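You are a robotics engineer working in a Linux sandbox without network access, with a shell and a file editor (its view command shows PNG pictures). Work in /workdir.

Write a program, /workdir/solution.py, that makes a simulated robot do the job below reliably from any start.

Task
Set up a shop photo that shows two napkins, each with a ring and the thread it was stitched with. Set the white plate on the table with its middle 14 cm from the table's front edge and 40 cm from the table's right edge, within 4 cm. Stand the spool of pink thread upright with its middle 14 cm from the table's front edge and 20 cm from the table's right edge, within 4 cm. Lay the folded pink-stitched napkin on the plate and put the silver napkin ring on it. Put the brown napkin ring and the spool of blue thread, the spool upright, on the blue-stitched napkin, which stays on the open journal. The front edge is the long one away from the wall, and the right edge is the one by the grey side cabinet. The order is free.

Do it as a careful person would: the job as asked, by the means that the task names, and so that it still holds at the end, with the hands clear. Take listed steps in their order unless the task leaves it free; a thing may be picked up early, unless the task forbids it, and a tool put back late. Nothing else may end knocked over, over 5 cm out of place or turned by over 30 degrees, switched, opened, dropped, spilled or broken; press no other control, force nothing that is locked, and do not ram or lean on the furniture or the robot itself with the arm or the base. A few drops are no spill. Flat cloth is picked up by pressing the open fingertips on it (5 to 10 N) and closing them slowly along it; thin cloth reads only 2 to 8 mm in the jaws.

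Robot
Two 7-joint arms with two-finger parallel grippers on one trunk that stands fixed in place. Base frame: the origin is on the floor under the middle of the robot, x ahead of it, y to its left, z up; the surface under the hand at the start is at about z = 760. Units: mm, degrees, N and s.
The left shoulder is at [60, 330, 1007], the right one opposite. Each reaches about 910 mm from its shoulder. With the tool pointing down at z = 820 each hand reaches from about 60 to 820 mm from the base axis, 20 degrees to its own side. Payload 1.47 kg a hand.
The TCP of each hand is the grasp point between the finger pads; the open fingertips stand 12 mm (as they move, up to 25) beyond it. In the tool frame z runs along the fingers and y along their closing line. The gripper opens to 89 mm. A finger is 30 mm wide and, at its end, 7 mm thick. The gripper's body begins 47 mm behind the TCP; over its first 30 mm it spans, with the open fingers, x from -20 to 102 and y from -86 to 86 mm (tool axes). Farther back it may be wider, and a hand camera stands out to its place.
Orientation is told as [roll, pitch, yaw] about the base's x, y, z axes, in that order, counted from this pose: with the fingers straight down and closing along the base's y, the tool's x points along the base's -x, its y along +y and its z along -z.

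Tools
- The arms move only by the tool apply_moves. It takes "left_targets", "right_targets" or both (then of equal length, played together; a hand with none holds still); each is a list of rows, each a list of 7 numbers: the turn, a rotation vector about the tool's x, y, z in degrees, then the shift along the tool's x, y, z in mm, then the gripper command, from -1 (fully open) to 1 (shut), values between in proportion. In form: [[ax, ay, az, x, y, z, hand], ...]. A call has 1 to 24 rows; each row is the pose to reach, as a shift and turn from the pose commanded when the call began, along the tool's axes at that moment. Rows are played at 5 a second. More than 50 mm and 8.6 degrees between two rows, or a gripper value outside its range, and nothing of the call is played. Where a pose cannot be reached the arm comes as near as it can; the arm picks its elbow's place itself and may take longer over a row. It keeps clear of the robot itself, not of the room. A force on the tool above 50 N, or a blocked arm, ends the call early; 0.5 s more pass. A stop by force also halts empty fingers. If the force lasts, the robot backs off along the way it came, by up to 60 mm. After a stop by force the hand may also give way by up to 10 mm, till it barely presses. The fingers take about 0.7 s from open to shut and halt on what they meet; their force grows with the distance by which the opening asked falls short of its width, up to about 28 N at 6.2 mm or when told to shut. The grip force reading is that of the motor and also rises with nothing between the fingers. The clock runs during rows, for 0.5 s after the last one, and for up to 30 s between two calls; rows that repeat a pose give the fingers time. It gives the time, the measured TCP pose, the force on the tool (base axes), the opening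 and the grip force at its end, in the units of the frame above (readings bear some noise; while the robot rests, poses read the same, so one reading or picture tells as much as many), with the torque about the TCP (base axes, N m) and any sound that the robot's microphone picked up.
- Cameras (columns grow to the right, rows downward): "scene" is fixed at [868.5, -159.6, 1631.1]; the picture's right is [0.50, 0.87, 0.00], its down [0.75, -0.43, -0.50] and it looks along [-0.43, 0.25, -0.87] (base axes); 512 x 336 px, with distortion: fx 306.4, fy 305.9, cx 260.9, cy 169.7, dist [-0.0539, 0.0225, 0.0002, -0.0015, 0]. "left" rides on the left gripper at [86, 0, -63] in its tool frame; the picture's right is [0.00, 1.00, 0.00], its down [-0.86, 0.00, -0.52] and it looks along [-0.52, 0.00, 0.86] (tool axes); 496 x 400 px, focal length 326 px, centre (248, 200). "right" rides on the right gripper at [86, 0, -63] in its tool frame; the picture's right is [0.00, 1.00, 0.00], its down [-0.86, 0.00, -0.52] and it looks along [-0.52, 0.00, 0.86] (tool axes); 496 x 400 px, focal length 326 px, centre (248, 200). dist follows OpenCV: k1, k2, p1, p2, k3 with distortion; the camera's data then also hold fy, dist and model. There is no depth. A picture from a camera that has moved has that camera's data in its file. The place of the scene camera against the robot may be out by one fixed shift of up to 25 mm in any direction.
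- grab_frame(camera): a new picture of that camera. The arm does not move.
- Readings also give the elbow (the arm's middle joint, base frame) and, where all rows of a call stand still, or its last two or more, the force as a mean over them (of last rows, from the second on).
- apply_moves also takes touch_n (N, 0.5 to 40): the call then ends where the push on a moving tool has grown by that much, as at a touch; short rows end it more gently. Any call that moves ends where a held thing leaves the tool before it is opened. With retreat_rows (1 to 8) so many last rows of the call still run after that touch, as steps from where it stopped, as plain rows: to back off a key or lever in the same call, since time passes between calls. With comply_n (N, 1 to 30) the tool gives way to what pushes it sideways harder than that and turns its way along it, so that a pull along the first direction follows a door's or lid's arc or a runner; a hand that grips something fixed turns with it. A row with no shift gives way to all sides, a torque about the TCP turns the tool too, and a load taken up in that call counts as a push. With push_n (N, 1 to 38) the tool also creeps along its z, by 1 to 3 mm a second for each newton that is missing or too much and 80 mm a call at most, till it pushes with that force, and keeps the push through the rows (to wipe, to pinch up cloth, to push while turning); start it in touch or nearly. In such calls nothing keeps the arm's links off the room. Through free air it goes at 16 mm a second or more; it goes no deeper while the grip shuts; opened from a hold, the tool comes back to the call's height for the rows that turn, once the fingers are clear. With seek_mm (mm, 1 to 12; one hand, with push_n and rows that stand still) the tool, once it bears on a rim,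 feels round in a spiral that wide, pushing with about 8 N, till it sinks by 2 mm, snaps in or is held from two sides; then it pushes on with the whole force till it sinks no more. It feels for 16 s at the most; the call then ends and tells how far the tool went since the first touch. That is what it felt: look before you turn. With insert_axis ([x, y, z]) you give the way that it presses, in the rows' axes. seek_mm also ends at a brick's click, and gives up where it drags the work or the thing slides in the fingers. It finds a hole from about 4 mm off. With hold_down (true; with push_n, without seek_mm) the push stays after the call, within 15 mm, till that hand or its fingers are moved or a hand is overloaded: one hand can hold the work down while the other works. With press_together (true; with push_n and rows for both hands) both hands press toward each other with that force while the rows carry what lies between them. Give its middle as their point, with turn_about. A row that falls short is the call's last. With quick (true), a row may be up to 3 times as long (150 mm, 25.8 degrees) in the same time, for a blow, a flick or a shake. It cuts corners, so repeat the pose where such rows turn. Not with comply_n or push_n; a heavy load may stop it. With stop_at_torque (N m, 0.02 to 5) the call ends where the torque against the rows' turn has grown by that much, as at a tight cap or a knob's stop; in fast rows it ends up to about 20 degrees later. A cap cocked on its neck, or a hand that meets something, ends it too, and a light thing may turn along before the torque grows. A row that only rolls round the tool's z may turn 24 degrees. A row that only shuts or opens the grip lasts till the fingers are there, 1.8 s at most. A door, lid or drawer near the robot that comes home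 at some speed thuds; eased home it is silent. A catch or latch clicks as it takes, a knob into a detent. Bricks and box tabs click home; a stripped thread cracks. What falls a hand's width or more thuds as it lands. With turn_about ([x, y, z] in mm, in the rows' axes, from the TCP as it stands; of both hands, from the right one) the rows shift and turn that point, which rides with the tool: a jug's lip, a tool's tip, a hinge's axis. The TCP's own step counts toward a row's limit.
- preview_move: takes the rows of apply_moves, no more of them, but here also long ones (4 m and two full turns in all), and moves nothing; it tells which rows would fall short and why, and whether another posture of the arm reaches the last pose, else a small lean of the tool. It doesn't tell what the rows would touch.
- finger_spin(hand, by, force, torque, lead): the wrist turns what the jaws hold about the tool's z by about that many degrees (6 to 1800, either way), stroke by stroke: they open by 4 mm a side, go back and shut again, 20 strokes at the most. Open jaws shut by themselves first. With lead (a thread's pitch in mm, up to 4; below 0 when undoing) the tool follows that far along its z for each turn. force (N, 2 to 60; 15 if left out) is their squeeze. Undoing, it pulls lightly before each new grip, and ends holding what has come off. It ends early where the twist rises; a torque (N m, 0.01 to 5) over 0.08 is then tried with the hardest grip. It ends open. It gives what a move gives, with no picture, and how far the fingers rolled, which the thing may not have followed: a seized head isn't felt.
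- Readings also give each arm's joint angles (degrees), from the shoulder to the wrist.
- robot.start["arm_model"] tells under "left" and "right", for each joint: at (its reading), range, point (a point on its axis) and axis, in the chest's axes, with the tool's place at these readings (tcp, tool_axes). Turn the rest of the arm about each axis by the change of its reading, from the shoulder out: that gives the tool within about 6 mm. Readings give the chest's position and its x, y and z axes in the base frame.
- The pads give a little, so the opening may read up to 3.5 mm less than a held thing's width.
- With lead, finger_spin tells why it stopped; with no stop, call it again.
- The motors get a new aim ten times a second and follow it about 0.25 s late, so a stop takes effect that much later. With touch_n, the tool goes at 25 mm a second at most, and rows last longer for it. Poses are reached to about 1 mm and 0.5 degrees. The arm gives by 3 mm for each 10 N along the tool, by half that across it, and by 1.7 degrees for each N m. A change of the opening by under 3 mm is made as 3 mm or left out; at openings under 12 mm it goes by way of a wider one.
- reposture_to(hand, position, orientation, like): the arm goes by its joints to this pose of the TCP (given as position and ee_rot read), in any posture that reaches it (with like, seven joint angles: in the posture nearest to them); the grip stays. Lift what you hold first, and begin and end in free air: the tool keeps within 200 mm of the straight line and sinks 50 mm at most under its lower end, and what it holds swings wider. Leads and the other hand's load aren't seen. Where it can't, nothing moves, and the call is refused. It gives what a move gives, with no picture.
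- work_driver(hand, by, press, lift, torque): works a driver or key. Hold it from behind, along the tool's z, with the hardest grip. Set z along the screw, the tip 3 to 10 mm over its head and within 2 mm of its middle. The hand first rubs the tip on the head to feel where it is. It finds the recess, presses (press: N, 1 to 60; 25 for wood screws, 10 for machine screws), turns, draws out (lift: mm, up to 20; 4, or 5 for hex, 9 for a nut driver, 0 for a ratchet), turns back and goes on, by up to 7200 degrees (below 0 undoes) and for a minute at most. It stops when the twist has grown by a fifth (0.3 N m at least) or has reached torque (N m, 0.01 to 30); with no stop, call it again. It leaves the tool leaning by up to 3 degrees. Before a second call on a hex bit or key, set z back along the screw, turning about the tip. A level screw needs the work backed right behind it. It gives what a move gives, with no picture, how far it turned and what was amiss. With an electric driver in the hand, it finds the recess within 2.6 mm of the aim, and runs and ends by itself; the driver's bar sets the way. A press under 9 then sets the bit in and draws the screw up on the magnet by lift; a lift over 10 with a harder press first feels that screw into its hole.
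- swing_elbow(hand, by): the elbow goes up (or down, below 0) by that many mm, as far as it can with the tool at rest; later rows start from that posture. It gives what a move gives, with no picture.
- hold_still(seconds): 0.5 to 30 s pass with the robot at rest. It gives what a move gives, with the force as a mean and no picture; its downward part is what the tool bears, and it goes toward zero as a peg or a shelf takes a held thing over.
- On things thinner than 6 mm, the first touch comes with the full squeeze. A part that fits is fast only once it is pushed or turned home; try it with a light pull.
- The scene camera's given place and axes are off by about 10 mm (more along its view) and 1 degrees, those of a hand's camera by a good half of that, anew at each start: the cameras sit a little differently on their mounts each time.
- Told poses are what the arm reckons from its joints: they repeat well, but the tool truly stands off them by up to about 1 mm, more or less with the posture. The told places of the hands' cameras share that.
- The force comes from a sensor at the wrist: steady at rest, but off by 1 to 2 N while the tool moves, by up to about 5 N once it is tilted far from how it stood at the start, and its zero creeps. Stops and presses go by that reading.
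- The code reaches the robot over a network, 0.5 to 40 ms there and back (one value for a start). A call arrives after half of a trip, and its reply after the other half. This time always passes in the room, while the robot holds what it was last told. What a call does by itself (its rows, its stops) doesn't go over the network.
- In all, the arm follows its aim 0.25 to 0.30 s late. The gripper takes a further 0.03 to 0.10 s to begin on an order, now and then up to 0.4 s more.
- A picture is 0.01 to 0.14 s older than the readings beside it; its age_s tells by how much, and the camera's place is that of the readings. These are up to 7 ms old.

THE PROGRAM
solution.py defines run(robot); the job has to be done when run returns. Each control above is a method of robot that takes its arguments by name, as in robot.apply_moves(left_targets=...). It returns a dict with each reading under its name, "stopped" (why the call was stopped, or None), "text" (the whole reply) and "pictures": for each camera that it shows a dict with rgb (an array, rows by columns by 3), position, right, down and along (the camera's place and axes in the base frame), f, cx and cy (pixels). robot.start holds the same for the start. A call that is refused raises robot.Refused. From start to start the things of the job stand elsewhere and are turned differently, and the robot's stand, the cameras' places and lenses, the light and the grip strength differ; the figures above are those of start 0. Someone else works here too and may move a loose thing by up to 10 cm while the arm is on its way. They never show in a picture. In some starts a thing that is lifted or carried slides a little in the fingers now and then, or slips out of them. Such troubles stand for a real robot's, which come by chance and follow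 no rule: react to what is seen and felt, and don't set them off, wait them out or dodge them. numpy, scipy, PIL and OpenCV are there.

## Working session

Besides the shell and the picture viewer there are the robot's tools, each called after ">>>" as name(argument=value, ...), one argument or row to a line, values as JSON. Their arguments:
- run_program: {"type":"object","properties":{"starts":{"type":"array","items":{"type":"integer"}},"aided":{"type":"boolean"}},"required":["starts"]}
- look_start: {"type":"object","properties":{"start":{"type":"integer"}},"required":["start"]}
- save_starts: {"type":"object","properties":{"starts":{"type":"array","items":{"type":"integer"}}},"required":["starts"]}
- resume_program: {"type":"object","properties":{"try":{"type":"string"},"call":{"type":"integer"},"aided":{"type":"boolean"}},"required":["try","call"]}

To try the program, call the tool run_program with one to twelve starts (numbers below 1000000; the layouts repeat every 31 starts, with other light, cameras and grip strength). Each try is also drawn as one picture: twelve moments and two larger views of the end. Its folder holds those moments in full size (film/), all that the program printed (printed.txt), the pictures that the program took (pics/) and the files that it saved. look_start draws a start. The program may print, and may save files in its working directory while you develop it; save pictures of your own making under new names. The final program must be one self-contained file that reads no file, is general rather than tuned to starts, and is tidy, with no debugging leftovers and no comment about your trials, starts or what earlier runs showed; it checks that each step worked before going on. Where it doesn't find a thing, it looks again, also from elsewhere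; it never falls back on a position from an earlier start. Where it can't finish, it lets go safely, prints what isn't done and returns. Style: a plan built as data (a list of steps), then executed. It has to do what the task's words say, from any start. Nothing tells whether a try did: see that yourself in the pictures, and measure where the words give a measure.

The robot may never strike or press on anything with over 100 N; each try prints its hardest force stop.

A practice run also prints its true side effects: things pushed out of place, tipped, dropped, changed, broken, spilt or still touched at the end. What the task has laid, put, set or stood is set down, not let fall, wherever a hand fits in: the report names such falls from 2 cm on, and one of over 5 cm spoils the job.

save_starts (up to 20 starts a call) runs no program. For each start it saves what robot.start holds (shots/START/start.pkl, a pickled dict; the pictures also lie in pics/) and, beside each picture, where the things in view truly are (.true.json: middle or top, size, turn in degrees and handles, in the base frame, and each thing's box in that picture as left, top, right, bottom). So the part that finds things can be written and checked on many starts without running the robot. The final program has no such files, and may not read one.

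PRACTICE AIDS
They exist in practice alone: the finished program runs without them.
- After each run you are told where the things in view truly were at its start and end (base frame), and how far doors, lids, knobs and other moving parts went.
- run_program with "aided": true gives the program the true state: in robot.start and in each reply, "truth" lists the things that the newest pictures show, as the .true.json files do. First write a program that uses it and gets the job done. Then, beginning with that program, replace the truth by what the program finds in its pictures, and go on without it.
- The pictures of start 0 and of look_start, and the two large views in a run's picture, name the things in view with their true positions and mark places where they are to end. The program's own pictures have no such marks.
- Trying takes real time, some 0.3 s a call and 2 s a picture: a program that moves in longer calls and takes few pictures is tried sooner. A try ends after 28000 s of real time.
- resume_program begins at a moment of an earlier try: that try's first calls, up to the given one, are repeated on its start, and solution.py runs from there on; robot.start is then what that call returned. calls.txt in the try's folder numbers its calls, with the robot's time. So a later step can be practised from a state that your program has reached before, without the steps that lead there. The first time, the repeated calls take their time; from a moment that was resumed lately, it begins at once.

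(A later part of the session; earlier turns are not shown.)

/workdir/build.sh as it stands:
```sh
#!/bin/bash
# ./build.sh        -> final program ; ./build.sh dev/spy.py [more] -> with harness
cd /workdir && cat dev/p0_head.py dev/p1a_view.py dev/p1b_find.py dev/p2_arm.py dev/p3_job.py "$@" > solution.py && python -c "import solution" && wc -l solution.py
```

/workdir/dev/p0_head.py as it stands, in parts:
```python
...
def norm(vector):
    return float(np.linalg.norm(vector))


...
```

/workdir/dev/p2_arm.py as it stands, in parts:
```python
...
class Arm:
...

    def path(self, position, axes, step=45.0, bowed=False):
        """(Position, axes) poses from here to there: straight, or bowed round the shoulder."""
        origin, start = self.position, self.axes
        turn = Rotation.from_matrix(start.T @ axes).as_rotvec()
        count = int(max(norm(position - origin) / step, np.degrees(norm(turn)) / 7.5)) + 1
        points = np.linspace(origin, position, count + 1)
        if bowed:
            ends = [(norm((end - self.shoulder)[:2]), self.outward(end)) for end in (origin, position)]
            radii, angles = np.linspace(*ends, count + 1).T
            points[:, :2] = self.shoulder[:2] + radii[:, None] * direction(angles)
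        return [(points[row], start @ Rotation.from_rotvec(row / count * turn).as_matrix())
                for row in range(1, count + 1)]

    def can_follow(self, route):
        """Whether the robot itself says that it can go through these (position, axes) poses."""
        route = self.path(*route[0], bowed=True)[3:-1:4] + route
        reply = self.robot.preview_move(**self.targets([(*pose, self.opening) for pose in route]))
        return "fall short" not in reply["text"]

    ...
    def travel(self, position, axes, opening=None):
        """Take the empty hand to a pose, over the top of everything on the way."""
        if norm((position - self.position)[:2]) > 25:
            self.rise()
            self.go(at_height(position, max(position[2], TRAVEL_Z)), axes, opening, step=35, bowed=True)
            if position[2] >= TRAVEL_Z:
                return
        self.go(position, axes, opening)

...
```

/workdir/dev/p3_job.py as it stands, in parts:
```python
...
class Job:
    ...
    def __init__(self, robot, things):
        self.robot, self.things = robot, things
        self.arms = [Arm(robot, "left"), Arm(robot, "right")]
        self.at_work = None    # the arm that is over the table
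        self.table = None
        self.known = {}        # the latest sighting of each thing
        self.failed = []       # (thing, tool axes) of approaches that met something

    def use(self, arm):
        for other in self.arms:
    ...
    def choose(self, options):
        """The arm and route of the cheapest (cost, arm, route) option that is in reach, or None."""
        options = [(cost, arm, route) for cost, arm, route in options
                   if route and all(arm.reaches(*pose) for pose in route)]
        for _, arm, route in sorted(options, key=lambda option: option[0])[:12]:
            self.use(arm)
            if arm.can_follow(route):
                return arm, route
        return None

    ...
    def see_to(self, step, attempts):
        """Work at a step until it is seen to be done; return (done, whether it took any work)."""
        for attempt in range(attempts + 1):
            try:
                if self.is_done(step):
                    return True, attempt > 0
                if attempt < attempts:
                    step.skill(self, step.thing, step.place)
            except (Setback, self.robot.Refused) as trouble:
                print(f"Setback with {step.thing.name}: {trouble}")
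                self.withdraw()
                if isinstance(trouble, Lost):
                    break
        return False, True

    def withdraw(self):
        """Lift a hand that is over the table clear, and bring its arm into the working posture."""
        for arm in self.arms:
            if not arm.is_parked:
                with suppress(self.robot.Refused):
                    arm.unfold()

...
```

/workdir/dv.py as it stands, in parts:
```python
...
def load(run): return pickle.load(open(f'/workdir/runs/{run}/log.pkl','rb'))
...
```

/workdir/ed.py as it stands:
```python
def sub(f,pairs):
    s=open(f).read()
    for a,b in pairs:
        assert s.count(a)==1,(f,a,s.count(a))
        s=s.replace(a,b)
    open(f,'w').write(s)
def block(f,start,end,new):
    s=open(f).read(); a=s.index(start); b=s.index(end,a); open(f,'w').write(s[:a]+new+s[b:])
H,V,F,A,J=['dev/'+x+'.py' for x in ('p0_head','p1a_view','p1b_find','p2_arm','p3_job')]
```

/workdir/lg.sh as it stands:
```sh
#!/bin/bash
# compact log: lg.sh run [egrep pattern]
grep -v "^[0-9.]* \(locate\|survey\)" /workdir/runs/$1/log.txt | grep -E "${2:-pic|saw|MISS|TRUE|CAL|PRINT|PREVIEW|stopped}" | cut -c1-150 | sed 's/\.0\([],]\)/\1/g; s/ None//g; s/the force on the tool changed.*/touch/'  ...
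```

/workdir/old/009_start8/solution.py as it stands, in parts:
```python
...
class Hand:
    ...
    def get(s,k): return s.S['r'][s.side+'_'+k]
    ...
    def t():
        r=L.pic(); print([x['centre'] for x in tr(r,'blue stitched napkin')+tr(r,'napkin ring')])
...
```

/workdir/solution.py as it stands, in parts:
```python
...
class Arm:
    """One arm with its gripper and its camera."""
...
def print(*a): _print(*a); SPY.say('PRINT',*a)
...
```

```bash
cd /workdir && ls runs/024_start22 runs/024_start22/film | head -40
```

```text
runs/024_start22:
cal2.pkl
calls.txt
film
film.png
log.pkl
log.txt
pics
printed.txt
solution.py

runs/024_start22/film:
00_0s.png
01_23s.png
02_46s.png
03_89s.png
04_105s.png
05_128s.png
06_152s.png
07_190s.png
08_223s.png
09_278s.png
10_330s.png
11_368s.png
```

View /workdir/runs/024_start22/film.png

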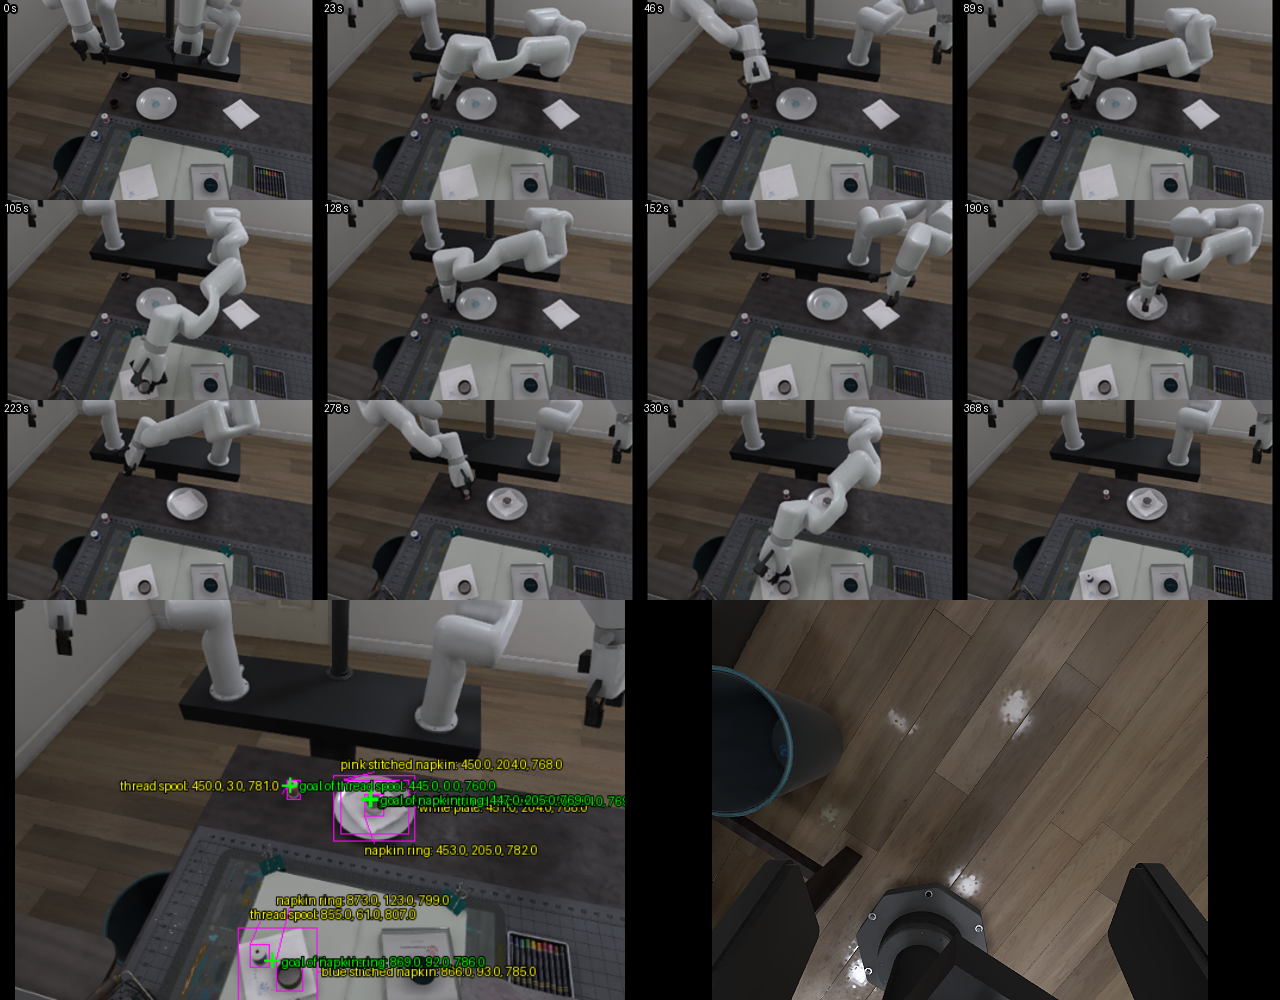

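```bash
cd /workdir && cat > /tmp/e.py <<'EOF'
import sys; sys.path.insert(0,'/workdir')
from ed import *
block(A,"        if bowed:\n","        return [(points[row]",'''        if bowed:    # near the shoulder, the arm would fold up
            spokes = (points - self.shoulder) * [1, 1, 0]
            radii = np.linalg.norm(spokes, axis=1, keepdims=True)
            least = np.minimum(np.linspace(radii[0], radii[-1], count + 1), 450)
            points += spokes * np.maximum(least / radii - 1, 0)
''')
EOF
python /tmp/e.py && ./build.sh dev/spy.py && mv runs/030_* runs/029_* runs/028_* old/
```

```text
1282 solution.py
```

>>> run_program(
  starts=[25,16,30,3],
  aided=true,
)

```text
start 25: the program ran to its end; ended at 460 s after 321 calls; force stops 0; side effects: none; picture: runs/031_start25/film.png
truly, at the start (base frame, mm): white plate middle [407.0, 106.0, 768.0], turned -10.0 degrees; table front strip top [395.0, 580.0, 760.0], turned -90.0 degrees; thread spool middle [614.0, -151.0, 783.0], turned 123.0 degrees; thread spool middle [751.0, -161.0, 783.0], turned -103.0 degrees; blue stitched napkin middle [816.0, 93.0, 785.0], its own corners [[900.0, 68.0, 783.0], [898.0, 74.0, 785.0], [894.0, 71.0, 786.0], [895.0, 69.0, 786.0]], 27% lying open; napkin ring middle [473.0, -73.0, 774.0], turned 59.0 degrees; pink stitched napkin middle [395.0, 460.0, 762.0], its own corners [[308.0, 460.0, 761.0], [311.0, 455.0, 762.0], [313.0, 458.0, 763.0], [312.0, 461.0, 763.0]], 27% lying open; napkin ring middle [388.0, -107.0, 774.0], turned -159.0 degrees; right clip lever middle [614.0, 20.0, 788.0], turned to -1.3 degrees (shut -29.0, open 20.0); binder clip middle [602.0, 11.0, 780.0], turned -52.0 degrees; left clip lever middle [612.0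, 398.0, 788.0], turned to -1.4 degrees (shut -29.0, open 20.0); binder clip middle [599.0, 406.0, 780.0], turned -123.0 degrees; napkin box lid middle [750.0, 343.0, 808.0], turned to -0.0 degrees (shut 0.0, open 150.0); art journal middle [769.0, 116.0, 775.0], turned -90.0 degrees; red stitched napkin middle [754.0, 345.0, 786.0], its own corners [[680.0, 389.0, 786.0], [680.0, 386.0, 786.0], [684.0, 387.0, 788.0], [684.0, 390.0, 788.0]], 27% lying open; clear napkin box middle [754.0, 344.0, 795.0], turned -76.0 degrees
truly, at the end (base frame, mm): white plate middle [402.0, 201.0, 768.0], turned -11.0 degrees; table front strip top [395.0, 580.0, 760.0], turned -90.0 degrees; thread spool middle [403.0, 4.0, 781.0], turned 143.0 degrees; thread spool middle [804.0, 58.0, 807.0], turned -82.0 degrees; blue stitched napkin middle [816.0, 93.0, 785.0], its own corners [[900.0, 68.0, 783.0], [898.0, 74.0, 785.0], [894.0, 71.0, 786.0], [895.0, 69.0, 786.0]], 27% lying open; napkin ring middle [820.0, 120.0, 799.0], turned 89.0 degrees; pink stitched napkin middle [400.0, 201.0, 768.0], its own corners [[320.0, 202.0, 774.0], [320.0, 195.0, 775.0], [322.0, 200.0, 775.0], [319.0, 202.0, 777.0]], 26% lying open; napkin ring middle [403.0, 201.0, 782.0], turned -126.0 degrees
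truly, parts that move: right clip lever turns from -29 (shut) to 20 (open) degrees: -1.3 at the start, -1.3 to -1.3 on the way, -1.3 at the end; left clip lever turns from -29 (shut) to 20 (open) degrees: -1.4 at the start, -1.4 to -1.4 on the way, -1.4 at the end; napkin box lid turns from 0 (shut) to 150 (open) degrees: -0 at the start, -0 to -0 on the way, -0 at the end; journal cover turns from 180 (shut) to 0 (open) degrees: -0 at the start, -0 to -0 on the way, -0 at the end; basket handle turns from 0 (shut) to 180 (open) degrees: -0 at the start, -0 to -0 on the way, -0 at the end
Setback with the brown ring: row 7 steps farther than a row can; nothing moved
Setback with the pink-stitched napkin: row 13 steps farther than a row can; nothing moved
Setback with the pink-stitched napkin: row 13 steps farther than a row can; nothing moved
Setback with the pink-stitched napkin: row 13 steps farther than a row can; nothing moved
Setback with the pink-stitched napkin: row 13 steps farther than a row can; nothing moved
Setback with the pink-stitched napkin: row 13 steps farther than a row can; nothing moved
Setback with the pink-stitched napkin: row 13 steps farther than a row can; nothing moved
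Setback with the pink-stitched napkin: row 13 steps farther than a row can; nothing moved
Everything is in its place.
clock 459.6 pics 74

start 16: the program ran to its end; ended at 377 s after 267 calls; force stops 0; side effects: none; picture: runs/031_start16/film.png
truly, at the start (base frame, mm): white plate middle [371.0, 249.0, 768.0], turned -18.0 degrees; table front strip top [395.0, 530.0, 760.0], turned -90.0 degrees; thread spool middle [652.0, -204.0, 783.0], turned -21.0 degrees; thread spool middle [780.0, -191.0, 783.0], turned -137.0 degrees; blue stitched napkin middle [816.0, 43.0, 785.0], its own corners [[900.0, 18.0, 783.0], [898.0, 24.0, 785.0], [894.0, 21.0, 786.0], [895.0, 19.0, 786.0]], 27% lying open; napkin ring middle [466.0, -170.0, 774.0], turned -47.0 degrees; pink stitched napkin middle [395.0, 410.0, 763.0], its own corners [[308.0, 409.0, 761.0], [310.0, 405.0, 762.0], [313.0, 408.0, 763.0], [312.0, 411.0, 763.0]], 27% lying open; napkin ring middle [317.0, -110.0, 774.0], turned 3.0 degrees; right clip lever middle [614.0, -30.0, 788.0], turned to -1.3 degrees (shut -29.0, open 20.0); binder clip middle [602.0, -39.0, 780.0], turned -52.0 degrees; left clip lever middle [612.0, 348.0, 788.0], turned to -1.4 degrees (shut -29.0, open 20.0); binder clip middle [599.0, 356.0, 780.0], turned -123.0 degrees
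truly, at the end (base frame, mm): white plate middle [402.0, 149.0, 768.0], turned -18.0 degrees; table front strip top [395.0, 530.0, 760.0], turned -90.0 degrees; thread spool middle [403.0, -50.0, 781.0], turned 7.0 degrees; thread spool middle [806.0, 10.0, 807.0], turned -109.0 degrees; blue stitched napkin middle [816.0, 43.0, 785.0], its own corners [[900.0, 18.0, 783.0], [898.0, 24.0, 785.0], [894.0, 21.0, 786.0], [895.0, 19.0, 786.0]], 27% lying open; napkin ring middle [820.0, 69.0, 799.0], turned -10.0 degrees; pink stitched napkin middle [401.0, 149.0, 768.0], its own corners [[319.0, 149.0, 774.0], [320.0, 146.0, 774.0], [323.0, 151.0, 775.0], [320.0, 152.0, 776.0]], 26% lying open; napkin ring middle [400.0, 149.0, 782.0], turned 35.0 degrees
truly, parts that move: right clip lever turns from -29 (shut) to 20 (open) degrees: -1.3 at the start, -1.3 to -1.3 on the way, -1.3 at the end; left clip lever turns from -29 (shut) to 20 (open) degrees: -1.4 at the start, -1.4 to -1.4 on the way, -1.4 at the end; napkin box lid turns from 0 (shut) to 150 (open) degrees: -0 at the start, -0 to -0 on the way, -0 at the end; journal cover turns from 180 (shut) to 0 (open) degrees: -0 at the start, -0 to -0 on the way, -0 at the end; basket handle turns from 0 (shut) to 180 (open) degrees: -0 at the start, -0 to -0 on the way, -0 at the end
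Setback with the brown ring: row 7 steps farther than a row can; nothing moved
Everything is in its place.
clock 377.1 pics 61

start 30: the program ran to its end; ended at 490 s after 365 calls; force stops 0; side effects: none; picture: runs/031_start30/film.png
truly, at the start (base frame, mm): white plate middle [381.0, 105.0, 768.0], turned -81.0 degrees; table front strip top [395.0, 580.0, 760.0], turned -90.0 degrees; thread spool middle [719.0, -136.0, 783.0], turned -2.0 degrees; thread spool middle [810.0, -143.0, 783.0], turned -4.0 degrees; blue stitched napkin middle [816.0, 93.0, 785.0], its own corners [[900.0, 68.0, 783.0], [898.0, 74.0, 785.0], [894.0, 71.0, 786.0], [895.0, 69.0, 786.0]], 27% lying open; napkin ring middle [452.0, -128.0, 774.0], turned 104.0 degrees; pink stitched napkin middle [395.0, 460.0, 762.0], its own corners [[308.0, 460.0, 761.0], [311.0, 455.0, 762.0], [313.0, 458.0, 763.0], [312.0, 461.0, 763.0]], 27% lying open; napkin ring middle [365.0, -85.0, 774.0], turned 108.0 degrees; right clip lever middle [614.0, 20.0, 788.0], turned to -1.3 degrees (shut -29.0, open 20.0); binder clip middle [602.0, 11.0, 780.0], turned -52.0 degrees; left clip lever middle [612.0, 398.0, 788.0], turned to -1.4 degrees (shut -29.0, open 20.0); binder clip middle [599.0, 406.0, 780.0], turned -123.0 degrees; art journal middle [769.0, 116.0, 775.0], turned -90.0 degrees; napkin box lid middle [750.0, 343.0, 808.0], turned to -0.0 degrees (shut 0.0, open 150.0); stained plastic board middle [777.0, 79.0, 767.0], turned -90.0 degrees; clear napkin box middle [754.0, 344.0, 795.0], turned -76.0 degrees
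truly, at the end (base frame, mm): white plate middle [402.0, 204.0, 768.0], turned -80.0 degrees; table front strip top [395.0, 580.0, 760.0], turned -90.0 degrees; thread spool middle [401.0, 2.0, 781.0], turned 26.0 degrees; thread spool middle [806.0, 59.0, 807.0], turned 10.0 degrees; blue stitched napkin middle [816.0, 93.0, 785.0], its own corners [[900.0, 68.0, 783.0], [898.0, 74.0, 785.0], [894.0, 71.0, 786.0], [895.0, 69.0, 786.0]], 27% lying open; napkin ring middle [820.0, 123.0, 799.0], turned 139.0 degrees; pink stitched napkin middle [395.0, 460.0, 762.0], its own corners [[308.0, 460.0, 761.0], [311.0, 455.0, 762.0], [313.0, 458.0, 763.0], [312.0, 461.0, 763.0]], 27% lying open; napkin ring middle [365.0, -85.0, 774.0], turned 108.0 degrees
truly, parts that move: right clip lever turns from -29 (shut) to 20 (open) degrees: -1.3 at the start, -1.3 to -1.3 on the way, -1.3 at the end; left clip lever turns from -29 (shut) to 20 (open) degrees: -1.4 at the start, -1.4 to -1.4 on the way, -1.4 at the end; napkin box lid turns from 0 (shut) to 150 (open) degrees: -0 at the start, -0 to -0 on the way, -0 at the end; journal cover turns from 180 (shut) to 0 (open) degrees: -0 at the start, -0 to -0 on the way, -0 at the end; basket handle turns from 0 (shut) to 180 (open) degrees: -0 at the start, -0 to -0 on the way, -0 at the end
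Setback with the brown ring: row 7 steps farther than a row can; nothing moved
Setback with the white plate: row 8 steps farther than a row can; nothing moved
Setback with the white plate: row 7 steps farther than a row can; nothing moved
Setback with the white plate: row 7 steps farther than a row can; nothing moved
Setback with the white plate: row 7 steps farther than a row can; nothing moved
Setback with the white plate: row 7 steps farther than a row can; nothing moved
Setback with the white plate: row 7 steps farther than a row can; nothing moved
Setback with the white plate: row 7 steps farther than a row can; nothing moved
Setback with the pink spool: the white plate is in the way
Setback with the pink spool: the white plate is in the way
Setback with the pink spool: the white plate is in the way
Setback with the pink spool: the white plate is in the way
Setback with the pink spool: the white plate is in the way
Setback with the pink spool: the white plate is in the way
Setback with the pink-stitched napkin: row 13 steps farther than a row can; nothing moved
Setback with the pink-stitched napkin: row 13 steps farther than a row can; nothing moved
Setback with the pink-stitched napkin: row 13 steps farther than a row can; nothing moved
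Setback with the pink-stitched napkin: row 13 steps farther than a row can; nothing moved
Setback with the pink-stitched napkin: row 13 steps farther than a row can; nothing moved
Setback with the pink-stitched napkin: row 13 steps farther than a row can; nothing moved
Setback with the pink-stitched napkin: row 13 steps farther than a row can; nothing moved
Setback with the pink-stitched napkin: row 13 steps farther than a row can; nothing moved
Setback with the pink-stitched napkin: row 13 steps farther than a row can; nothing moved
Setback with the pink-stitched napkin: row 13 steps farther than a row can; nothing moved
Setback with the pink-stitched napkin: row 13 steps farther than a row can; nothing moved
Setback with the pink-stitched napkin: row 13 steps farther than a row can; nothing moved
Setback with the pink-stitched napkin: row 13 steps farther than a row can; nothing moved
Setback with the pink-stitched napkin: row 13 steps farther than a row can; nothing moved
Setback with the pink-stitched napkin: row 13 steps farther than a row can; nothing moved
Not done: the pink-stitched napkin on the white plate
Not done: the silver ring on the pink-stitched napkin
clock 489.9 pics 76

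start 3: the program ran to its end; ended at 470 s after 351 calls; force stops 0; side effects: none; picture: runs/031_start3/film.png
truly, at the start (base frame, mm): white plate middle [372.0, 239.0, 768.0], turned -85.0 degrees; table front strip top [395.0, 530.0, 760.0], turned -90.0 degrees; thread spool middle [653.0, -210.0, 783.0], turned -143.0 degrees; thread spool middle [756.0, -199.0, 783.0], turned -13.0 degrees; blue stitched napkin middle [816.0, 43.0, 785.0], its own corners [[900.0, 18.0, 783.0], [898.0, 24.0, 785.0], [894.0, 21.0, 786.0], [895.0, 19.0, 786.0]], 27% lying open; napkin ring middle [422.0, -165.0, 774.0], turned 78.0 degrees; pink stitched napkin middle [395.0, 411.0, 762.0], its own corners [[309.0, 411.0, 761.0], [311.0, 407.0, 762.0], [314.0, 409.0, 763.0], [313.0, 413.0, 763.0]], 27% lying open; napkin ring middle [303.0, -195.0, 774.0], turned 134.0 degrees; left clip lever middle [612.0, 348.0, 788.0], turned to -1.4 degrees (shut -29.0, open 20.0); binder clip middle [599.0, 356.0, 780.0], turned -123.0 degrees; right clip lever middle [614.0, -30.0, 788.0], turned to -1.3 degrees (shut -29.0, open 20.0); binder clip middle [602.0, -39.0, 780.0], turned -52.0 degrees; napkin box lid middle [750.0, 293.0, 808.0], turned to -0.0 degrees (shut 0.0, open 150.0); red stitched napkin middle [754.0, 295.0, 786.0], its own corners [[680.0, 339.0, 786.0], [680.0, 336.0, 786.0], [684.0, 337.0, 788.0], [684.0, 340.0, 788.0]], 27% lying open; clear napkin box middle [754.0, 294.0, 795.0], turned -76.0 degrees; journal cover middle [770.0, 275.0, 776.0], turned to -0.0 degrees (shut 180.0, open 0.0)
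truly, at the end (base frame, mm): white plate middle [402.0, 153.0, 768.0], turned -84.0 degrees; table front strip top [395.0, 530.0, 760.0], turned -90.0 degrees; thread spool middle [403.0, -45.0, 781.0], turned -115.0 degrees; thread spool middle [805.0, 10.0, 807.0], turned 13.0 degrees; blue stitched napkin middle [816.0, 43.0, 785.0], its own corners [[900.0, 18.0, 783.0], [898.0, 24.0, 785.0], [894.0, 21.0, 786.0], [895.0, 19.0, 786.0]], 27% lying open; napkin ring middle [821.0, 72.0, 799.0], turned 114.0 degrees; pink stitched napkin middle [396.0, 157.0, 769.0], its own corners [[315.0, 155.0, 777.0], [315.0, 151.0, 778.0], [318.0, 153.0, 778.0], [316.0, 156.0, 779.0]], 26% lying open; napkin ring middle [401.0, 154.0, 782.0], turned 160.0 degrees
truly, parts that move: left clip lever turns from -29 (shut) to 20 (open) degrees: -1.4 at the start, -1.4 to -1.4 on the way, -1.4 at the end; right clip lever turns from -29 (shut) to 20 (open) degrees: -1.3 at the start, -1.3 to -1.3 on the way, -1.3 at the end; napkin box lid turns from 0 (shut) to 150 (open) degrees: -0 at the start, -0 to -0 on the way, -0 at the end; journal cover turns from 180 (shut) to 0 (open) degrees: -0 at the start, -0 to -0 on the way, -0 at the end; basket handle turns from 0 (shut) to 180 (open) degrees: -0 at the start, -0 to -0 on the way, -0 at the end
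Setback with the brown ring: row 6 steps farther than a row can; nothing moved
Setback with the silver ring: the silver ring is not seen where it was
Setback with the silver ring: row 12 steps farther than a row can; nothing moved
Setback with the silver ring: row 12 steps farther than a row can; nothing moved
Setback with the silver ring: row 12 steps farther than a row can; nothing moved
Setback with the silver ring: row 12 steps farther than a row can; nothing moved
Setback with the silver ring: row 12 steps farther than a row can; nothing moved
Everything is in its place.
clock 469.9 pics 84
```

```bash
cd /workdir && cat > /tmp/e.py <<'EOF'
import sys; sys.path.insert(0,'/workdir')
from ed import *
block(A,"    def path(self","    def can_follow",'''    def path(self, position, axes, step=45.0, bowed=False):
        """Evenly spaced (position, axes) poses to a pose: straight, or bowed round the shoulder."""
        start, points = self.axes, np.linspace(self.position, position, 100)
        if bowed:    # near the shoulder, the arm would fold up
            spokes = (points - self.shoulder) * [1, 1, 0]
            radii = np.linalg.norm(spokes, axis=1, keepdims=True)
            least = np.minimum(np.linspace(radii[0], radii[-1], len(points)), 450)
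            points += spokes * np.maximum(least / radii - 1, 0)
        gone = np.cumsum([0, *np.linalg.norm(np.diff(points, axis=0), axis=1)])
        turn = Rotation.from_matrix(start.T @ axes).as_rotvec()
        count = int(max(gone[-1] / step, np.degrees(norm(turn)) / 7.5)) + 1
        return [(np.array([np.interp(share * gone[-1], gone, line) for line in points.T]),
                 start @ Rotation.from_rotvec(share * turn).as_matrix())
                for share in np.arange(1, count + 1) / count]

''')
sub(A,[("axes, opening, step=35, bowed=True)","axes, opening, bowed=True)")])
sub(J,[("        self.failed = []       # (thing, tool axes) of approaches that met something\n","        self.failed = []       # (thing, tool axes) of approaches that met something\n        self.unlucky = []      # the arm at work in each setback of the step in hand\n"),
("        options = [(cost, arm, route) for cost, arm, route in options\n","        options = [(cost + 12 * self.unlucky.count(arm), arm, route) for cost, arm, route in options\n"),
("        for attempt in range(attempts + 1):\n","        self.unlucky = []\n        for attempt in range(attempts + 1):\n"),
("                self.withdraw()\n","                self.unlucky.append(self.at_work)\n                self.withdraw()\n")])
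EOF
python /tmp/e.py && ./build.sh dev/spy.py && ./lg.sh 031_start3 | grep -B6 -A3 "not seen where" | cut -c1-200
```

```text
1286 solution.py
200.1 lay left [403.2, 153.9, 791.5] F [0.2, -0.1, 1.2] w 44.8 0.2 stopped in row 8 (left hand): touch
pic 31 left locate:plate | TRUE pnap [434, 152, 852] -> [401, 153, 769] 782.0 0.26 | saw plate [402.4 153.7 760. ] 0 err 0.8 
pic 32 left locate:pnap | saw pnap [401.1 154.2 766. ] -180 err 1.2 
pic 33 left locate:pnap | saw pnap [401.5 153.9 766. ] -180 err 1.0 
pic 34 left locate:silver | saw silver [ 303.4 -194.4 760. ] 0 err 0.8 
pic 35 left confirm:silver stand:silver | TRUE silver [303, -195, 774] -> [360, -184, 774] 0 | saw silver [ 352.6 -184.8 760. ] 0 err 7.5 
PRINT Setback with the silver ring: the silver ring is not seen where it was
pic 36 left locate:pnap | saw pnap [401.3 154.5 766. ] -180 err 1.5 
pic 37 left locate:silver | saw silver [ 360.5 -182.1 760. ] 0 err 2.0 
PRINT Setback with the silver ring: row 12 steps farther than a row can; nothing moved
```

>>> run_program(
  starts=[30,101,102,103,104,105],
  aided=true,
)

```text
start 30: the program ran to its end; ended at 383 s after 264 calls; force stops 0; side effects: none; picture: runs/032_start30/film.png
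truly, at the start (base frame, mm): white plate middle [381.0, 105.0, 768.0], turned -81.0 degrees; table front strip top [395.0, 580.0, 760.0], turned -90.0 degrees; thread spool middle [719.0, -136.0, 783.0], turned -2.0 degrees; thread spool middle [810.0, -143.0, 783.0], turned -4.0 degrees; blue stitched napkin middle [816.0, 93.0, 785.0], its own corners [[900.0, 68.0, 783.0], [898.0, 74.0, 785.0], [894.0, 71.0, 786.0], [895.0, 69.0, 786.0]], 27% lying open; napkin ring middle [452.0, -128.0, 774.0], turned 104.0 degrees; pink stitched napkin middle [395.0, 460.0, 762.0], its own corners [[308.0, 460.0, 761.0], [311.0, 455.0, 762.0], [313.0, 458.0, 763.0], [312.0, 461.0, 763.0]], 27% lying open; napkin ring middle [365.0, -85.0, 774.0], turned 108.0 degrees; right clip lever middle [614.0, 20.0, 788.0], turned to -1.3 degrees (shut -29.0, open 20.0); binder clip middle [602.0, 11.0, 780.0], turned -52.0 degrees; left clip lever middle [612.0, 398.0, 788.0], turned to -1.4 degrees (shut -29.0, open 20.0); binder clip middle [599.0, 406.0, 780.0], turned -123.0 degrees; art journal middle [769.0, 116.0, 775.0], turned -90.0 degrees; napkin box lid middle [750.0, 343.0, 808.0], turned to -0.0 degrees (shut 0.0, open 150.0); stained plastic board middle [777.0, 79.0, 767.0], turned -90.0 degrees; clear napkin box middle [754.0, 344.0, 795.0], turned -76.0 degrees
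truly, at the end (base frame, mm): white plate middle [401.0, 204.0, 768.0], turned -81.0 degrees; table front strip top [395.0, 580.0, 760.0], turned -90.0 degrees; thread spool middle [402.0, 3.0, 781.0], turned 26.0 degrees; thread spool middle [804.0, 61.0, 807.0], turned 26.0 degrees; blue stitched napkin middle [816.0, 93.0, 785.0], its own corners [[900.0, 68.0, 783.0], [898.0, 74.0, 785.0], [894.0, 71.0, 786.0], [895.0, 69.0, 786.0]], 27% lying open; napkin ring middle [821.0, 121.0, 799.0], turned 138.0 degrees; pink stitched napkin middle [407.0, 205.0, 769.0], its own corners [[324.0, 204.0, 772.0], [326.0, 200.0, 772.0], [328.0, 205.0, 772.0], [326.0, 206.0, 775.0]], 26% lying open; napkin ring middle [409.0, 205.0, 782.0], turned 143.0 degrees
truly, parts that move: right clip lever turns from -29 (shut) to 20 (open) degrees: -1.3 at the start, -1.3 to -1.3 on the way, -1.3 at the end; left clip lever turns from -29 (shut) to 20 (open) degrees: -1.4 at the start, -1.4 to -1.4 on the way, -1.4 at the end; napkin box lid turns from 0 (shut) to 150 (open) degrees: -0 at the start, -0 to -0 on the way, -0 at the end; journal cover turns from 180 (shut) to 0 (open) degrees: -0 at the start, -0 to -0 on the way, -0 at the end; basket handle turns from 0 (shut) to 180 (open) degrees: -0 at the start, -0 to -0 on the way, -0 at the end
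Everything is in its place.
clock 382.7 pics 59

start 101: the program ran to its end; ended at 391 s after 273 calls; force stops 0; side effects: none; picture: runs/032_start101/film.png
truly, at the start (base frame, mm): white plate middle [380.0, 103.0, 768.0], turned 76.0 degrees; table front strip top [395.0, 580.0, 760.0], turned -90.0 degrees; thread spool middle [659.0, -139.0, 783.0], turned 21.0 degrees; thread spool middle [806.0, -124.0, 783.0], turned -25.0 degrees; blue stitched napkin middle [816.0, 93.0, 785.0], its own corners [[900.0, 68.0, 783.0], [898.0, 74.0, 785.0], [894.0, 71.0, 786.0], [895.0, 69.0, 786.0]], 27% lying open; napkin ring middle [483.0, -70.0, 774.0], turned -46.0 degrees; pink stitched napkin middle [395.0, 460.0, 762.0], its own corners [[308.0, 460.0, 761.0], [311.0, 455.0, 762.0], [313.0, 458.0, 763.0], [312.0, 461.0, 763.0]], 27% lying open; napkin ring middle [299.0, -144.0, 774.0], turned -97.0 degrees; left clip lever middle [612.0, 398.0, 788.0], turned to -1.4 degrees (shut -29.0, open 20.0); binder clip middle [599.0, 406.0, 780.0], turned -123.0 degrees; napkin box lid middle [750.0, 343.0, 808.0], turned to -0.0 degrees (shut 0.0, open 150.0); clear napkin box middle [754.0, 344.0, 795.0], turned -76.0 degrees; red stitched napkin middle [754.0, 345.0, 786.0], its own corners [[680.0, 389.0, 786.0], [680.0, 386.0, 786.0], [684.0, 387.0, 788.0], [684.0, 390.0, 788.0]], 27% lying open; journal cover middle [770.0, 325.0, 776.0], turned to -0.0 degrees (shut 180.0, open 0.0); frosted plastic board middle [769.0, 359.0, 767.0], turned -90.0 degrees; right clip lever middle [614.0, 20.0, 788.0], turned to -1.3 degrees (shut -29.0, open 20.0)
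truly, at the end (base frame, mm): white plate middle [401.0, 203.0, 768.0], turned 77.0 degrees; table front strip top [395.0, 580.0, 760.0], turned -90.0 degrees; thread spool middle [403.0, 3.0, 781.0], turned 48.0 degrees; thread spool middle [805.0, 60.0, 807.0], turned 6.0 degrees; blue stitched napkin middle [816.0, 93.0, 785.0], its own corners [[900.0, 68.0, 783.0], [898.0, 74.0, 785.0], [894.0, 71.0, 786.0], [895.0, 69.0, 786.0]], 27% lying open; napkin ring middle [820.0, 122.0, 799.0], turned -26.0 degrees; pink stitched napkin middle [400.0, 206.0, 768.0], its own corners [[319.0, 205.0, 774.0], [319.0, 201.0, 774.0], [322.0, 206.0, 775.0], [319.0, 206.0, 776.0]], 26% lying open; napkin ring middle [399.0, 205.0, 782.0], turned -63.0 degrees
truly, parts that move: left clip lever turns from -29 (shut) to 20 (open) degrees: -1.4 at the start, -1.4 to -1.4 on the way, -1.4 at the end; napkin box lid turns from 0 (shut) to 150 (open) degrees: -0 at the start, -0 to -0 on the way, -0 at the end; journal cover turns from 180 (shut) to 0 (open) degrees: -0 at the start, -0 to -0 on the way, -0 at the end; right clip lever turns from -29 (shut) to 20 (open) degrees: -1.3 at the start, -1.3 to -1.3 on the way, -1.3 at the end; basket handle turns from 0 (shut) to 180 (open) degrees: -0 at the start, -0 to -0 on the way, -0 at the end
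Setback with the brown ring: the brown ring is not seen where it was
Everything is in its place.
clock 390.7 pics 62

start 102: the program ran to its end; ended at 416 s after 284 calls; force stops 0; side effects: none; picture: runs/032_start102/film.png
truly, at the start (base frame, mm): white plate middle [316.0, 251.0, 768.0], turned 153.0 degrees; table front strip top [345.0, 530.0, 760.0], turned -90.0 degrees; thread spool middle [540.0, -190.0, 783.0], turned -90.0 degrees; thread spool middle [593.0, -182.0, 783.0], turned 119.0 degrees; blue stitched napkin middle [766.0, 43.0, 785.0], its own corners [[850.0, 18.0, 783.0], [848.0, 24.0, 785.0], [844.0, 21.0, 786.0], [845.0, 19.0, 786.0]], 27% lying open; napkin ring middle [464.0, -142.0, 774.0], turned 34.0 degrees; pink stitched napkin middle [345.0, 410.0, 762.0], its own corners [[258.0, 408.0, 761.0], [261.0, 404.0, 762.0], [263.0, 408.0, 763.0], [262.0, 411.0, 763.0]], 27% lying open; napkin ring middle [291.0, -153.0, 774.0], turned -117.0 degrees; left clip lever middle [562.0, 348.0, 788.0], turned to -1.4 degrees (shut -29.0, open 20.0); right clip lever middle [564.0, -30.0, 788.0], turned to -1.3 degrees (shut -29.0, open 20.0); binder clip middle [549.0, 356.0, 780.0], turned -123.0 degrees; binder clip middle [552.0, -39.0, 780.0], turned -52.0 degrees; napkin box lid middle [700.0, 293.0, 808.0], turned to -0.0 degrees (shut 0.0, open 150.0); clear napkin box middle [704.0, 294.0, 795.0], turned -76.0 degrees; red stitched napkin middle [704.0, 295.0, 786.0], its own corners [[630.0, 339.0, 786.0], [630.0, 336.0, 786.0], [634.0, 337.0, 788.0], [634.0, 340.0, 788.0]], 27% lying open; art journal middle [719.0, 66.0, 775.0], turned -90.0 degrees
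truly, at the end (base frame, mm): white plate middle [316.0, 251.0, 768.0], turned 153.0 degrees; table front strip top [345.0, 530.0, 760.0], turned -90.0 degrees; thread spool middle [354.0, -47.0, 781.0], turned -62.0 degrees; thread spool middle [755.0, 11.0, 807.0], turned 137.0 degrees; blue stitched napkin middle [766.0, 43.0, 785.0], its own corners [[850.0, 18.0, 783.0], [848.0, 24.0, 785.0], [844.0, 21.0, 786.0], [845.0, 19.0, 786.0]], 27% lying open; napkin ring middle [771.0, 74.0, 799.0], turned 62.0 degrees; pink stitched napkin middle [345.0, 410.0, 762.0], its own corners [[258.0, 408.0, 761.0], [261.0, 404.0, 762.0], [263.0, 408.0, 763.0], [262.0, 411.0, 763.0]], 27% lying open; napkin ring middle [291.0, -153.0, 774.0], turned -117.0 degrees
truly, parts that move: left clip lever turns from -29 (shut) to 20 (open) degrees: -1.4 at the start, -1.4 to -1.4 on the way, -1.4 at the end; right clip lever turns from -29 (shut) to 20 (open) degrees: -1.3 at the start, -1.3 to -1.3 on the way, -1.3 at the end; napkin box lid turns from 0 (shut) to 150 (open) degrees: -0 at the start, -0 to -0 on the way, -0 at the end; journal cover turns from 180 (shut) to 0 (open) degrees: -0 at the start, -0 to -0 on the way, -0 at the end; basket handle turns from 0 (shut) to 180 (open) degrees: -0 at the start, -0 to -0 on the way, -0 at the end
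Setback with the white plate: the white plate is out of reach
Setback with the white plate: the white plate is out of reach
Setback with the white plate: the white plate is out of reach
Setback with the white plate: the white plate is out of reach
Setback with the white plate: the white plate is out of reach
Setback with the white plate: the white plate is out of reach
Setback with the white plate: the white plate is out of reach
Setback with the white plate: the white plate is out of reach
Setback with the white plate: the white plate is out of reach
Setback with the white plate: the white plate is out of reach
Setback with the white plate: the white plate is out of reach
Setback with the white plate: the white plate is out of reach
Setback with the white plate: the white plate is out of reach
Setback with the white plate: the white plate is out of reach
Setback with the white plate: the white plate is out of reach
Setback with the white plate: the white plate is out of reach
Setback with the white plate: the white plate is out of reach
Setback with the white plate: the white plate is out of reach
Not done: the white plate 140 mm from the front edge and 400 mm from the right one
Not done: the pink-stitched napkin on the white plate
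Not done: the silver ring on the pink-stitched napkin
clock 416.2 pics 67

start 103: the program ran to its end; ended at 383 s after 262 calls; force stops 0; side effects: none; picture: runs/032_start103/film.png
truly, at the start (base frame, mm): white plate middle [371.0, 105.0, 768.0], turned -83.0 degrees; table front strip top [395.0, 580.0, 760.0], turned -90.0 degrees; thread spool middle [639.0, -134.0, 783.0], turned 59.0 degrees; thread spool middle [772.0, -153.0, 783.0], turned 48.0 degrees; blue stitched napkin middle [816.0, 93.0, 785.0], its own corners [[900.0, 68.0, 783.0], [898.0, 74.0, 785.0], [894.0, 71.0, 786.0], [895.0, 69.0, 786.0]], 27% lying open; napkin ring middle [510.0, -51.0, 774.0], turned -121.0 degrees; pink stitched napkin middle [395.0, 460.0, 762.0], its own corners [[308.0, 460.0, 761.0], [311.0, 455.0, 762.0], [313.0, 458.0, 763.0], [312.0, 461.0, 763.0]], 27% lying open; napkin ring middle [419.0, -71.0, 774.0], turned -63.0 degrees; left clip lever middle [612.0, 398.0, 788.0], turned to -1.4 degrees (shut -29.0, open 20.0); binder clip middle [599.0, 406.0, 780.0], turned -123.0 degrees; right clip lever middle [614.0, 20.0, 788.0], turned to -1.3 degrees (shut -29.0, open 20.0); binder clip middle [602.0, 11.0, 780.0], turned -52.0 degrees; napkin box lid middle [750.0, 343.0, 808.0], turned to -0.0 degrees (shut 0.0, open 150.0); red stitched napkin middle [754.0, 345.0, 786.0], its own corners [[680.0, 389.0, 786.0], [680.0, 386.0, 786.0], [684.0, 387.0, 788.0], [684.0, 390.0, 788.0]], 27% lying open; clear napkin box middle [754.0, 344.0, 795.0], turned -76.0 degrees; journal cover middle [770.0, 325.0, 776.0], turned to -0.0 degrees (shut 180.0, open 0.0)
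truly, at the end (base frame, mm): white plate middle [404.0, 204.0, 768.0], turned -85.0 degrees; table front strip top [395.0, 580.0, 760.0], turned -90.0 degrees; thread spool middle [403.0, 4.0, 781.0], turned 88.0 degrees; thread spool middle [806.0, 58.0, 807.0], turned 77.0 degrees; blue stitched napkin middle [816.0, 93.0, 785.0], its own corners [[900.0, 68.0, 783.0], [898.0, 74.0, 785.0], [894.0, 71.0, 786.0], [895.0, 69.0, 786.0]], 27% lying open; napkin ring middle [820.0, 121.0, 799.0], turned -94.0 degrees; pink stitched napkin middle [407.0, 207.0, 768.0], its own corners [[326.0, 208.0, 772.0], [326.0, 203.0, 773.0], [328.0, 208.0, 773.0], [324.0, 210.0, 775.0]], 26% lying open; napkin ring middle [405.0, 207.0, 782.0], turned -35.0 degrees
truly, parts that move: left clip lever turns from -29 (shut) to 20 (open) degrees: -1.4 at the start, -1.4 to -1.4 on the way, -1.4 at the end; right clip lever turns from -29 (shut) to 20 (open) degrees: -1.3 at the start, -1.3 to -1.3 on the way, -1.3 at the end; napkin box lid turns from 0 (shut) to 150 (open) degrees: -0 at the start, -0 to -0 on the way, -0 at the end; journal cover turns from 180 (shut) to 0 (open) degrees: -0 at the start, -0 to -0 on the way, -0 at the end; basket handle turns from 0 (shut) to 180 (open) degrees: -0 at the start, -0 to -0 on the way, -0 at the end; pull-out board slides from 0 (shut) to 115 (open) mm: 114.5 at the start, 114.5 to 114.5 on the way, 114.5 at the end
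Everything is in its place.
clock 383.3 pics 59

start 104: the program ran to its end; ended at 489 s after 342 calls; force stops 0; side effects: none; picture: runs/032_start104/film.png
truly, at the start (base frame, mm): white plate middle [385.0, -22.0, 768.0], turned -171.0 degrees; table front strip top [395.0, 530.0, 760.0], turned -90.0 degrees; thread spool middle [583.0, -210.0, 783.0], turned 73.0 degrees; thread spool middle [684.0, -194.0, 783.0], turned -117.0 degrees; blue stitched napkin middle [816.0, 43.0, 785.0], its own corners [[900.0, 18.0, 783.0], [898.0, 24.0, 785.0], [894.0, 21.0, 786.0], [895.0, 19.0, 786.0]], 27% lying open; napkin ring middle [466.0, -181.0, 774.0], turned 132.0 degrees; pink stitched napkin middle [395.0, 410.0, 762.0], its own corners [[308.0, 410.0, 761.0], [311.0, 405.0, 762.0], [313.0, 408.0, 763.0], [312.0, 411.0, 763.0]], 27% lying open; napkin ring middle [330.0, -176.0, 774.0], turned 15.0 degrees; right clip lever middle [614.0, -30.0, 788.0], turned to -1.3 degrees (shut -29.0, open 20.0); binder clip middle [602.0, -39.0, 780.0], turned -52.0 degrees; left clip lever middle [612.0, 348.0, 788.0], turned to -1.4 degrees (shut -29.0, open 20.0); binder clip middle [599.0, 356.0, 780.0], turned -123.0 degrees; napkin box lid middle [750.0, 293.0, 808.0], turned to -0.0 degrees (shut 0.0, open 150.0); art journal middle [769.0, 66.0, 775.0], turned -90.0 degrees; red stitched napkin middle [754.0, 295.0, 786.0], its own corners [[680.0, 339.0, 786.0], [680.0, 336.0, 786.0], [684.0, 337.0, 788.0], [684.0, 340.0, 788.0]], 27% lying open; clear napkin box middle [754.0, 294.0, 795.0], turned -76.0 degrees
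truly, at the end (base frame, mm): white plate middle [401.0, 154.0, 768.0], turned -172.0 degrees; table front strip top [395.0, 530.0, 760.0], turned -90.0 degrees; thread spool middle [403.0, -46.0, 781.0], turned 100.0 degrees; thread spool middle [804.0, 10.0, 807.0], turned -101.0 degrees; blue stitched napkin middle [816.0, 43.0, 785.0], its own corners [[900.0, 18.0, 783.0], [898.0, 24.0, 785.0], [894.0, 21.0, 786.0], [895.0, 19.0, 786.0]], 27% lying open; napkin ring middle [821.0, 72.0, 799.0], turned -172.0 degrees; pink stitched napkin middle [402.0, 154.0, 768.0], its own corners [[320.0, 154.0, 773.0], [322.0, 150.0, 773.0], [324.0, 154.0, 774.0], [321.0, 155.0, 775.0]], 26% lying open; napkin ring middle [402.0, 153.0, 782.0], turned 47.0 degrees
truly, parts that move: right clip lever turns from -29 (shut) to 20 (open) degrees: -1.3 at the start, -1.3 to -1.3 on the way, -1.3 at the end; left clip lever turns from -29 (shut) to 20 (open) degrees: -1.4 at the start, -1.4 to -1.4 on the way, -1.4 at the end; napkin box lid turns from 0 (shut) to 150 (open) degrees: -0 at the start, -0 to -0 on the way, -0 at the end; journal cover turns from 180 (shut) to 0 (open) degrees: -0 at the start, -0 to -0 on the way, -0 at the end
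Setback with the brown ring: the brown ring is not seen where it was
Everything is in its place.
clock 489.4 pics 72

start 105: the program ran to its end; ended at 389 s after 265 calls; force stops 0; side effects: none; picture: runs/032_start105/film.png
truly, at the start (base frame, mm): white plate middle [319.0, 107.0, 768.0], turned 32.0 degrees; thread spool middle [548.0, -116.0, 783.0], turned -132.0 degrees; thread spool middle [673.0, -116.0, 783.0], turned -178.0 degrees; blue stitched napkin middle [766.0, 143.0, 785.0], its own corners [[850.0, 118.0, 783.0], [848.0, 124.0, 785.0], [844.0, 121.0, 786.0], [845.0, 119.0, 786.0]], 27% lying open; napkin ring middle [452.0, -91.0, 774.0], turned 127.0 degrees; pink stitched napkin middle [345.0, 510.0, 762.0], its own corners [[258.0, 510.0, 761.0], [261.0, 505.0, 762.0], [263.0, 508.0, 763.0], [262.0, 511.0, 763.0]], 27% lying open; napkin ring middle [287.0, -89.0, 774.0], turned 152.0 degrees; right clip lever middle [564.0, 70.0, 788.0], turned to -1.3 degrees (shut -29.0, open 20.0); binder clip middle [552.0, 61.0, 780.0], turned -52.0 degrees; left clip lever middle [562.0, 448.0, 788.0], turned to -1.4 degrees (shut -29.0, open 20.0); binder clip middle [549.0, 456.0, 780.0], turned -123.0 degrees; napkin box lid middle [700.0, 393.0, 808.0], turned to -0.0 degrees (shut 0.0, open 150.0); art journal middle [719.0, 166.0, 775.0], turned -90.0 degrees; clear napkin box middle [704.0, 394.0, 795.0], turned -76.0 degrees; red stitched napkin middle [704.0, 395.0, 786.0], its own corners [[630.0, 439.0, 786.0], [630.0, 436.0, 786.0], [634.0, 437.0, 788.0], [634.0, 440.0, 788.0]], 27% lying open; stained plastic board middle [727.0, 129.0, 767.0], turned -90.0 degrees
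truly, at the end (base frame, mm): white plate middle [353.0, 251.0, 768.0], turned 32.0 degrees; thread spool middle [354.0, 52.0, 781.0], turned -102.0 degrees; thread spool middle [757.0, 107.0, 807.0], turned -160.0 degrees; blue stitched napkin middle [766.0, 143.0, 785.0], its own corners [[850.0, 118.0, 783.0], [848.0, 124.0, 785.0], [844.0, 121.0, 786.0], [845.0, 119.0, 786.0]], 27% lying open; napkin ring middle [772.0, 170.0, 799.0], turned 160.0 degrees; pink stitched napkin middle [352.0, 249.0, 768.0], its own corners [[271.0, 249.0, 774.0], [273.0, 244.0, 774.0], [275.0, 249.0, 774.0], [271.0, 250.0, 776.0]], 26% lying open; napkin ring middle [352.0, 249.0, 782.0], turned -161.0 degrees; left clip lever middle [562.0, 448.0, 788.0], turned to -1.4 degrees (shut -29.0, open 20.0); binder clip middle [549.0, 456.0, 780.0], turned -123.0 degrees
truly, parts that move: right clip lever turns from -29 (shut) to 20 (open) degrees: -1.3 at the start, -1.3 to -1.3 on the way, -1.3 at the end; left clip lever turns from -29 (shut) to 20 (open) degrees: -1.4 at the start, -1.4 to -1.4 on the way, -1.4 at the end; napkin box lid turns from 0 (shut) to 150 (open) degrees: -0 at the start, -0 to -0 on the way, -0 at the end; journal cover turns from 180 (shut) to 0 (open) degrees: -0 at the start, -0 to -0 on the way, -0 at the end; basket handle turns from 0 (shut) to 180 (open) degrees: -0 at the start, -0 to -0 on the way, -0 at the end
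Everything is in its place.
clock 389.3 pics 59
```

```bash
cd /workdir && grep PREVIEW runs/032_start102/log.txt | cut -c1-260 | head -6; grep -c PREVIEW runs/032_*/log.txt; python - <<'EOF'
import pickle,numpy as np
from solution import *
class R: start=pickle.load(open('shots/0/start.pkl','rb'))
a=Arm(R,'left'); print(a.shoulder,a.stretch,a.hand_length,a.wrist_offset)
m=R.start['arm_model']['left']
for k,v in m.items(): print(k,np.round(v,2).tolist() if not isinstance(v,str) else v)
import json,glob
P=[]
for s in range(31):
    for f in glob.glob(f'shots/{s}/pics/*.true.json'):
        d=json.load(open(f)); L=d if isinstance(d,list) else d.get('things',d)
        p=[t for t in L if t['name']=='white plate']; n=[t for t in L if t['name']=='pink stitched napkin']
        if p and n: P.append((s,p[0]['centre'][:2],(np.array(n[0]['centre'][:2])-[0,260]).tolist())); break
print([(s,int(p[0]),int(p[1]),int(g[0]),int(g[1])) for s,p,g in P])
EOF
```

```text
runs/032_start101/log.txt:0
runs/032_start102/log.txt:0
runs/032_start103/log.txt:0
runs/032_start104/log.txt:0
runs/032_start105/log.txt:0
runs/032_start30/log.txt:0
[  59.9  330.  1007.1] 648.9242297112476 246.84587000000005 75.93466374461732Traceback (most recent call last):
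  File "<stdin>", line 4, in <module>
  File "/workdir/solution.py", line 1269, in print
    def print(*a): _print(*a); SPY.say('PRINT',*a)
                               ^^^
NameError: name 'SPY' is not defined. Did you mean: 'Spy'?
```

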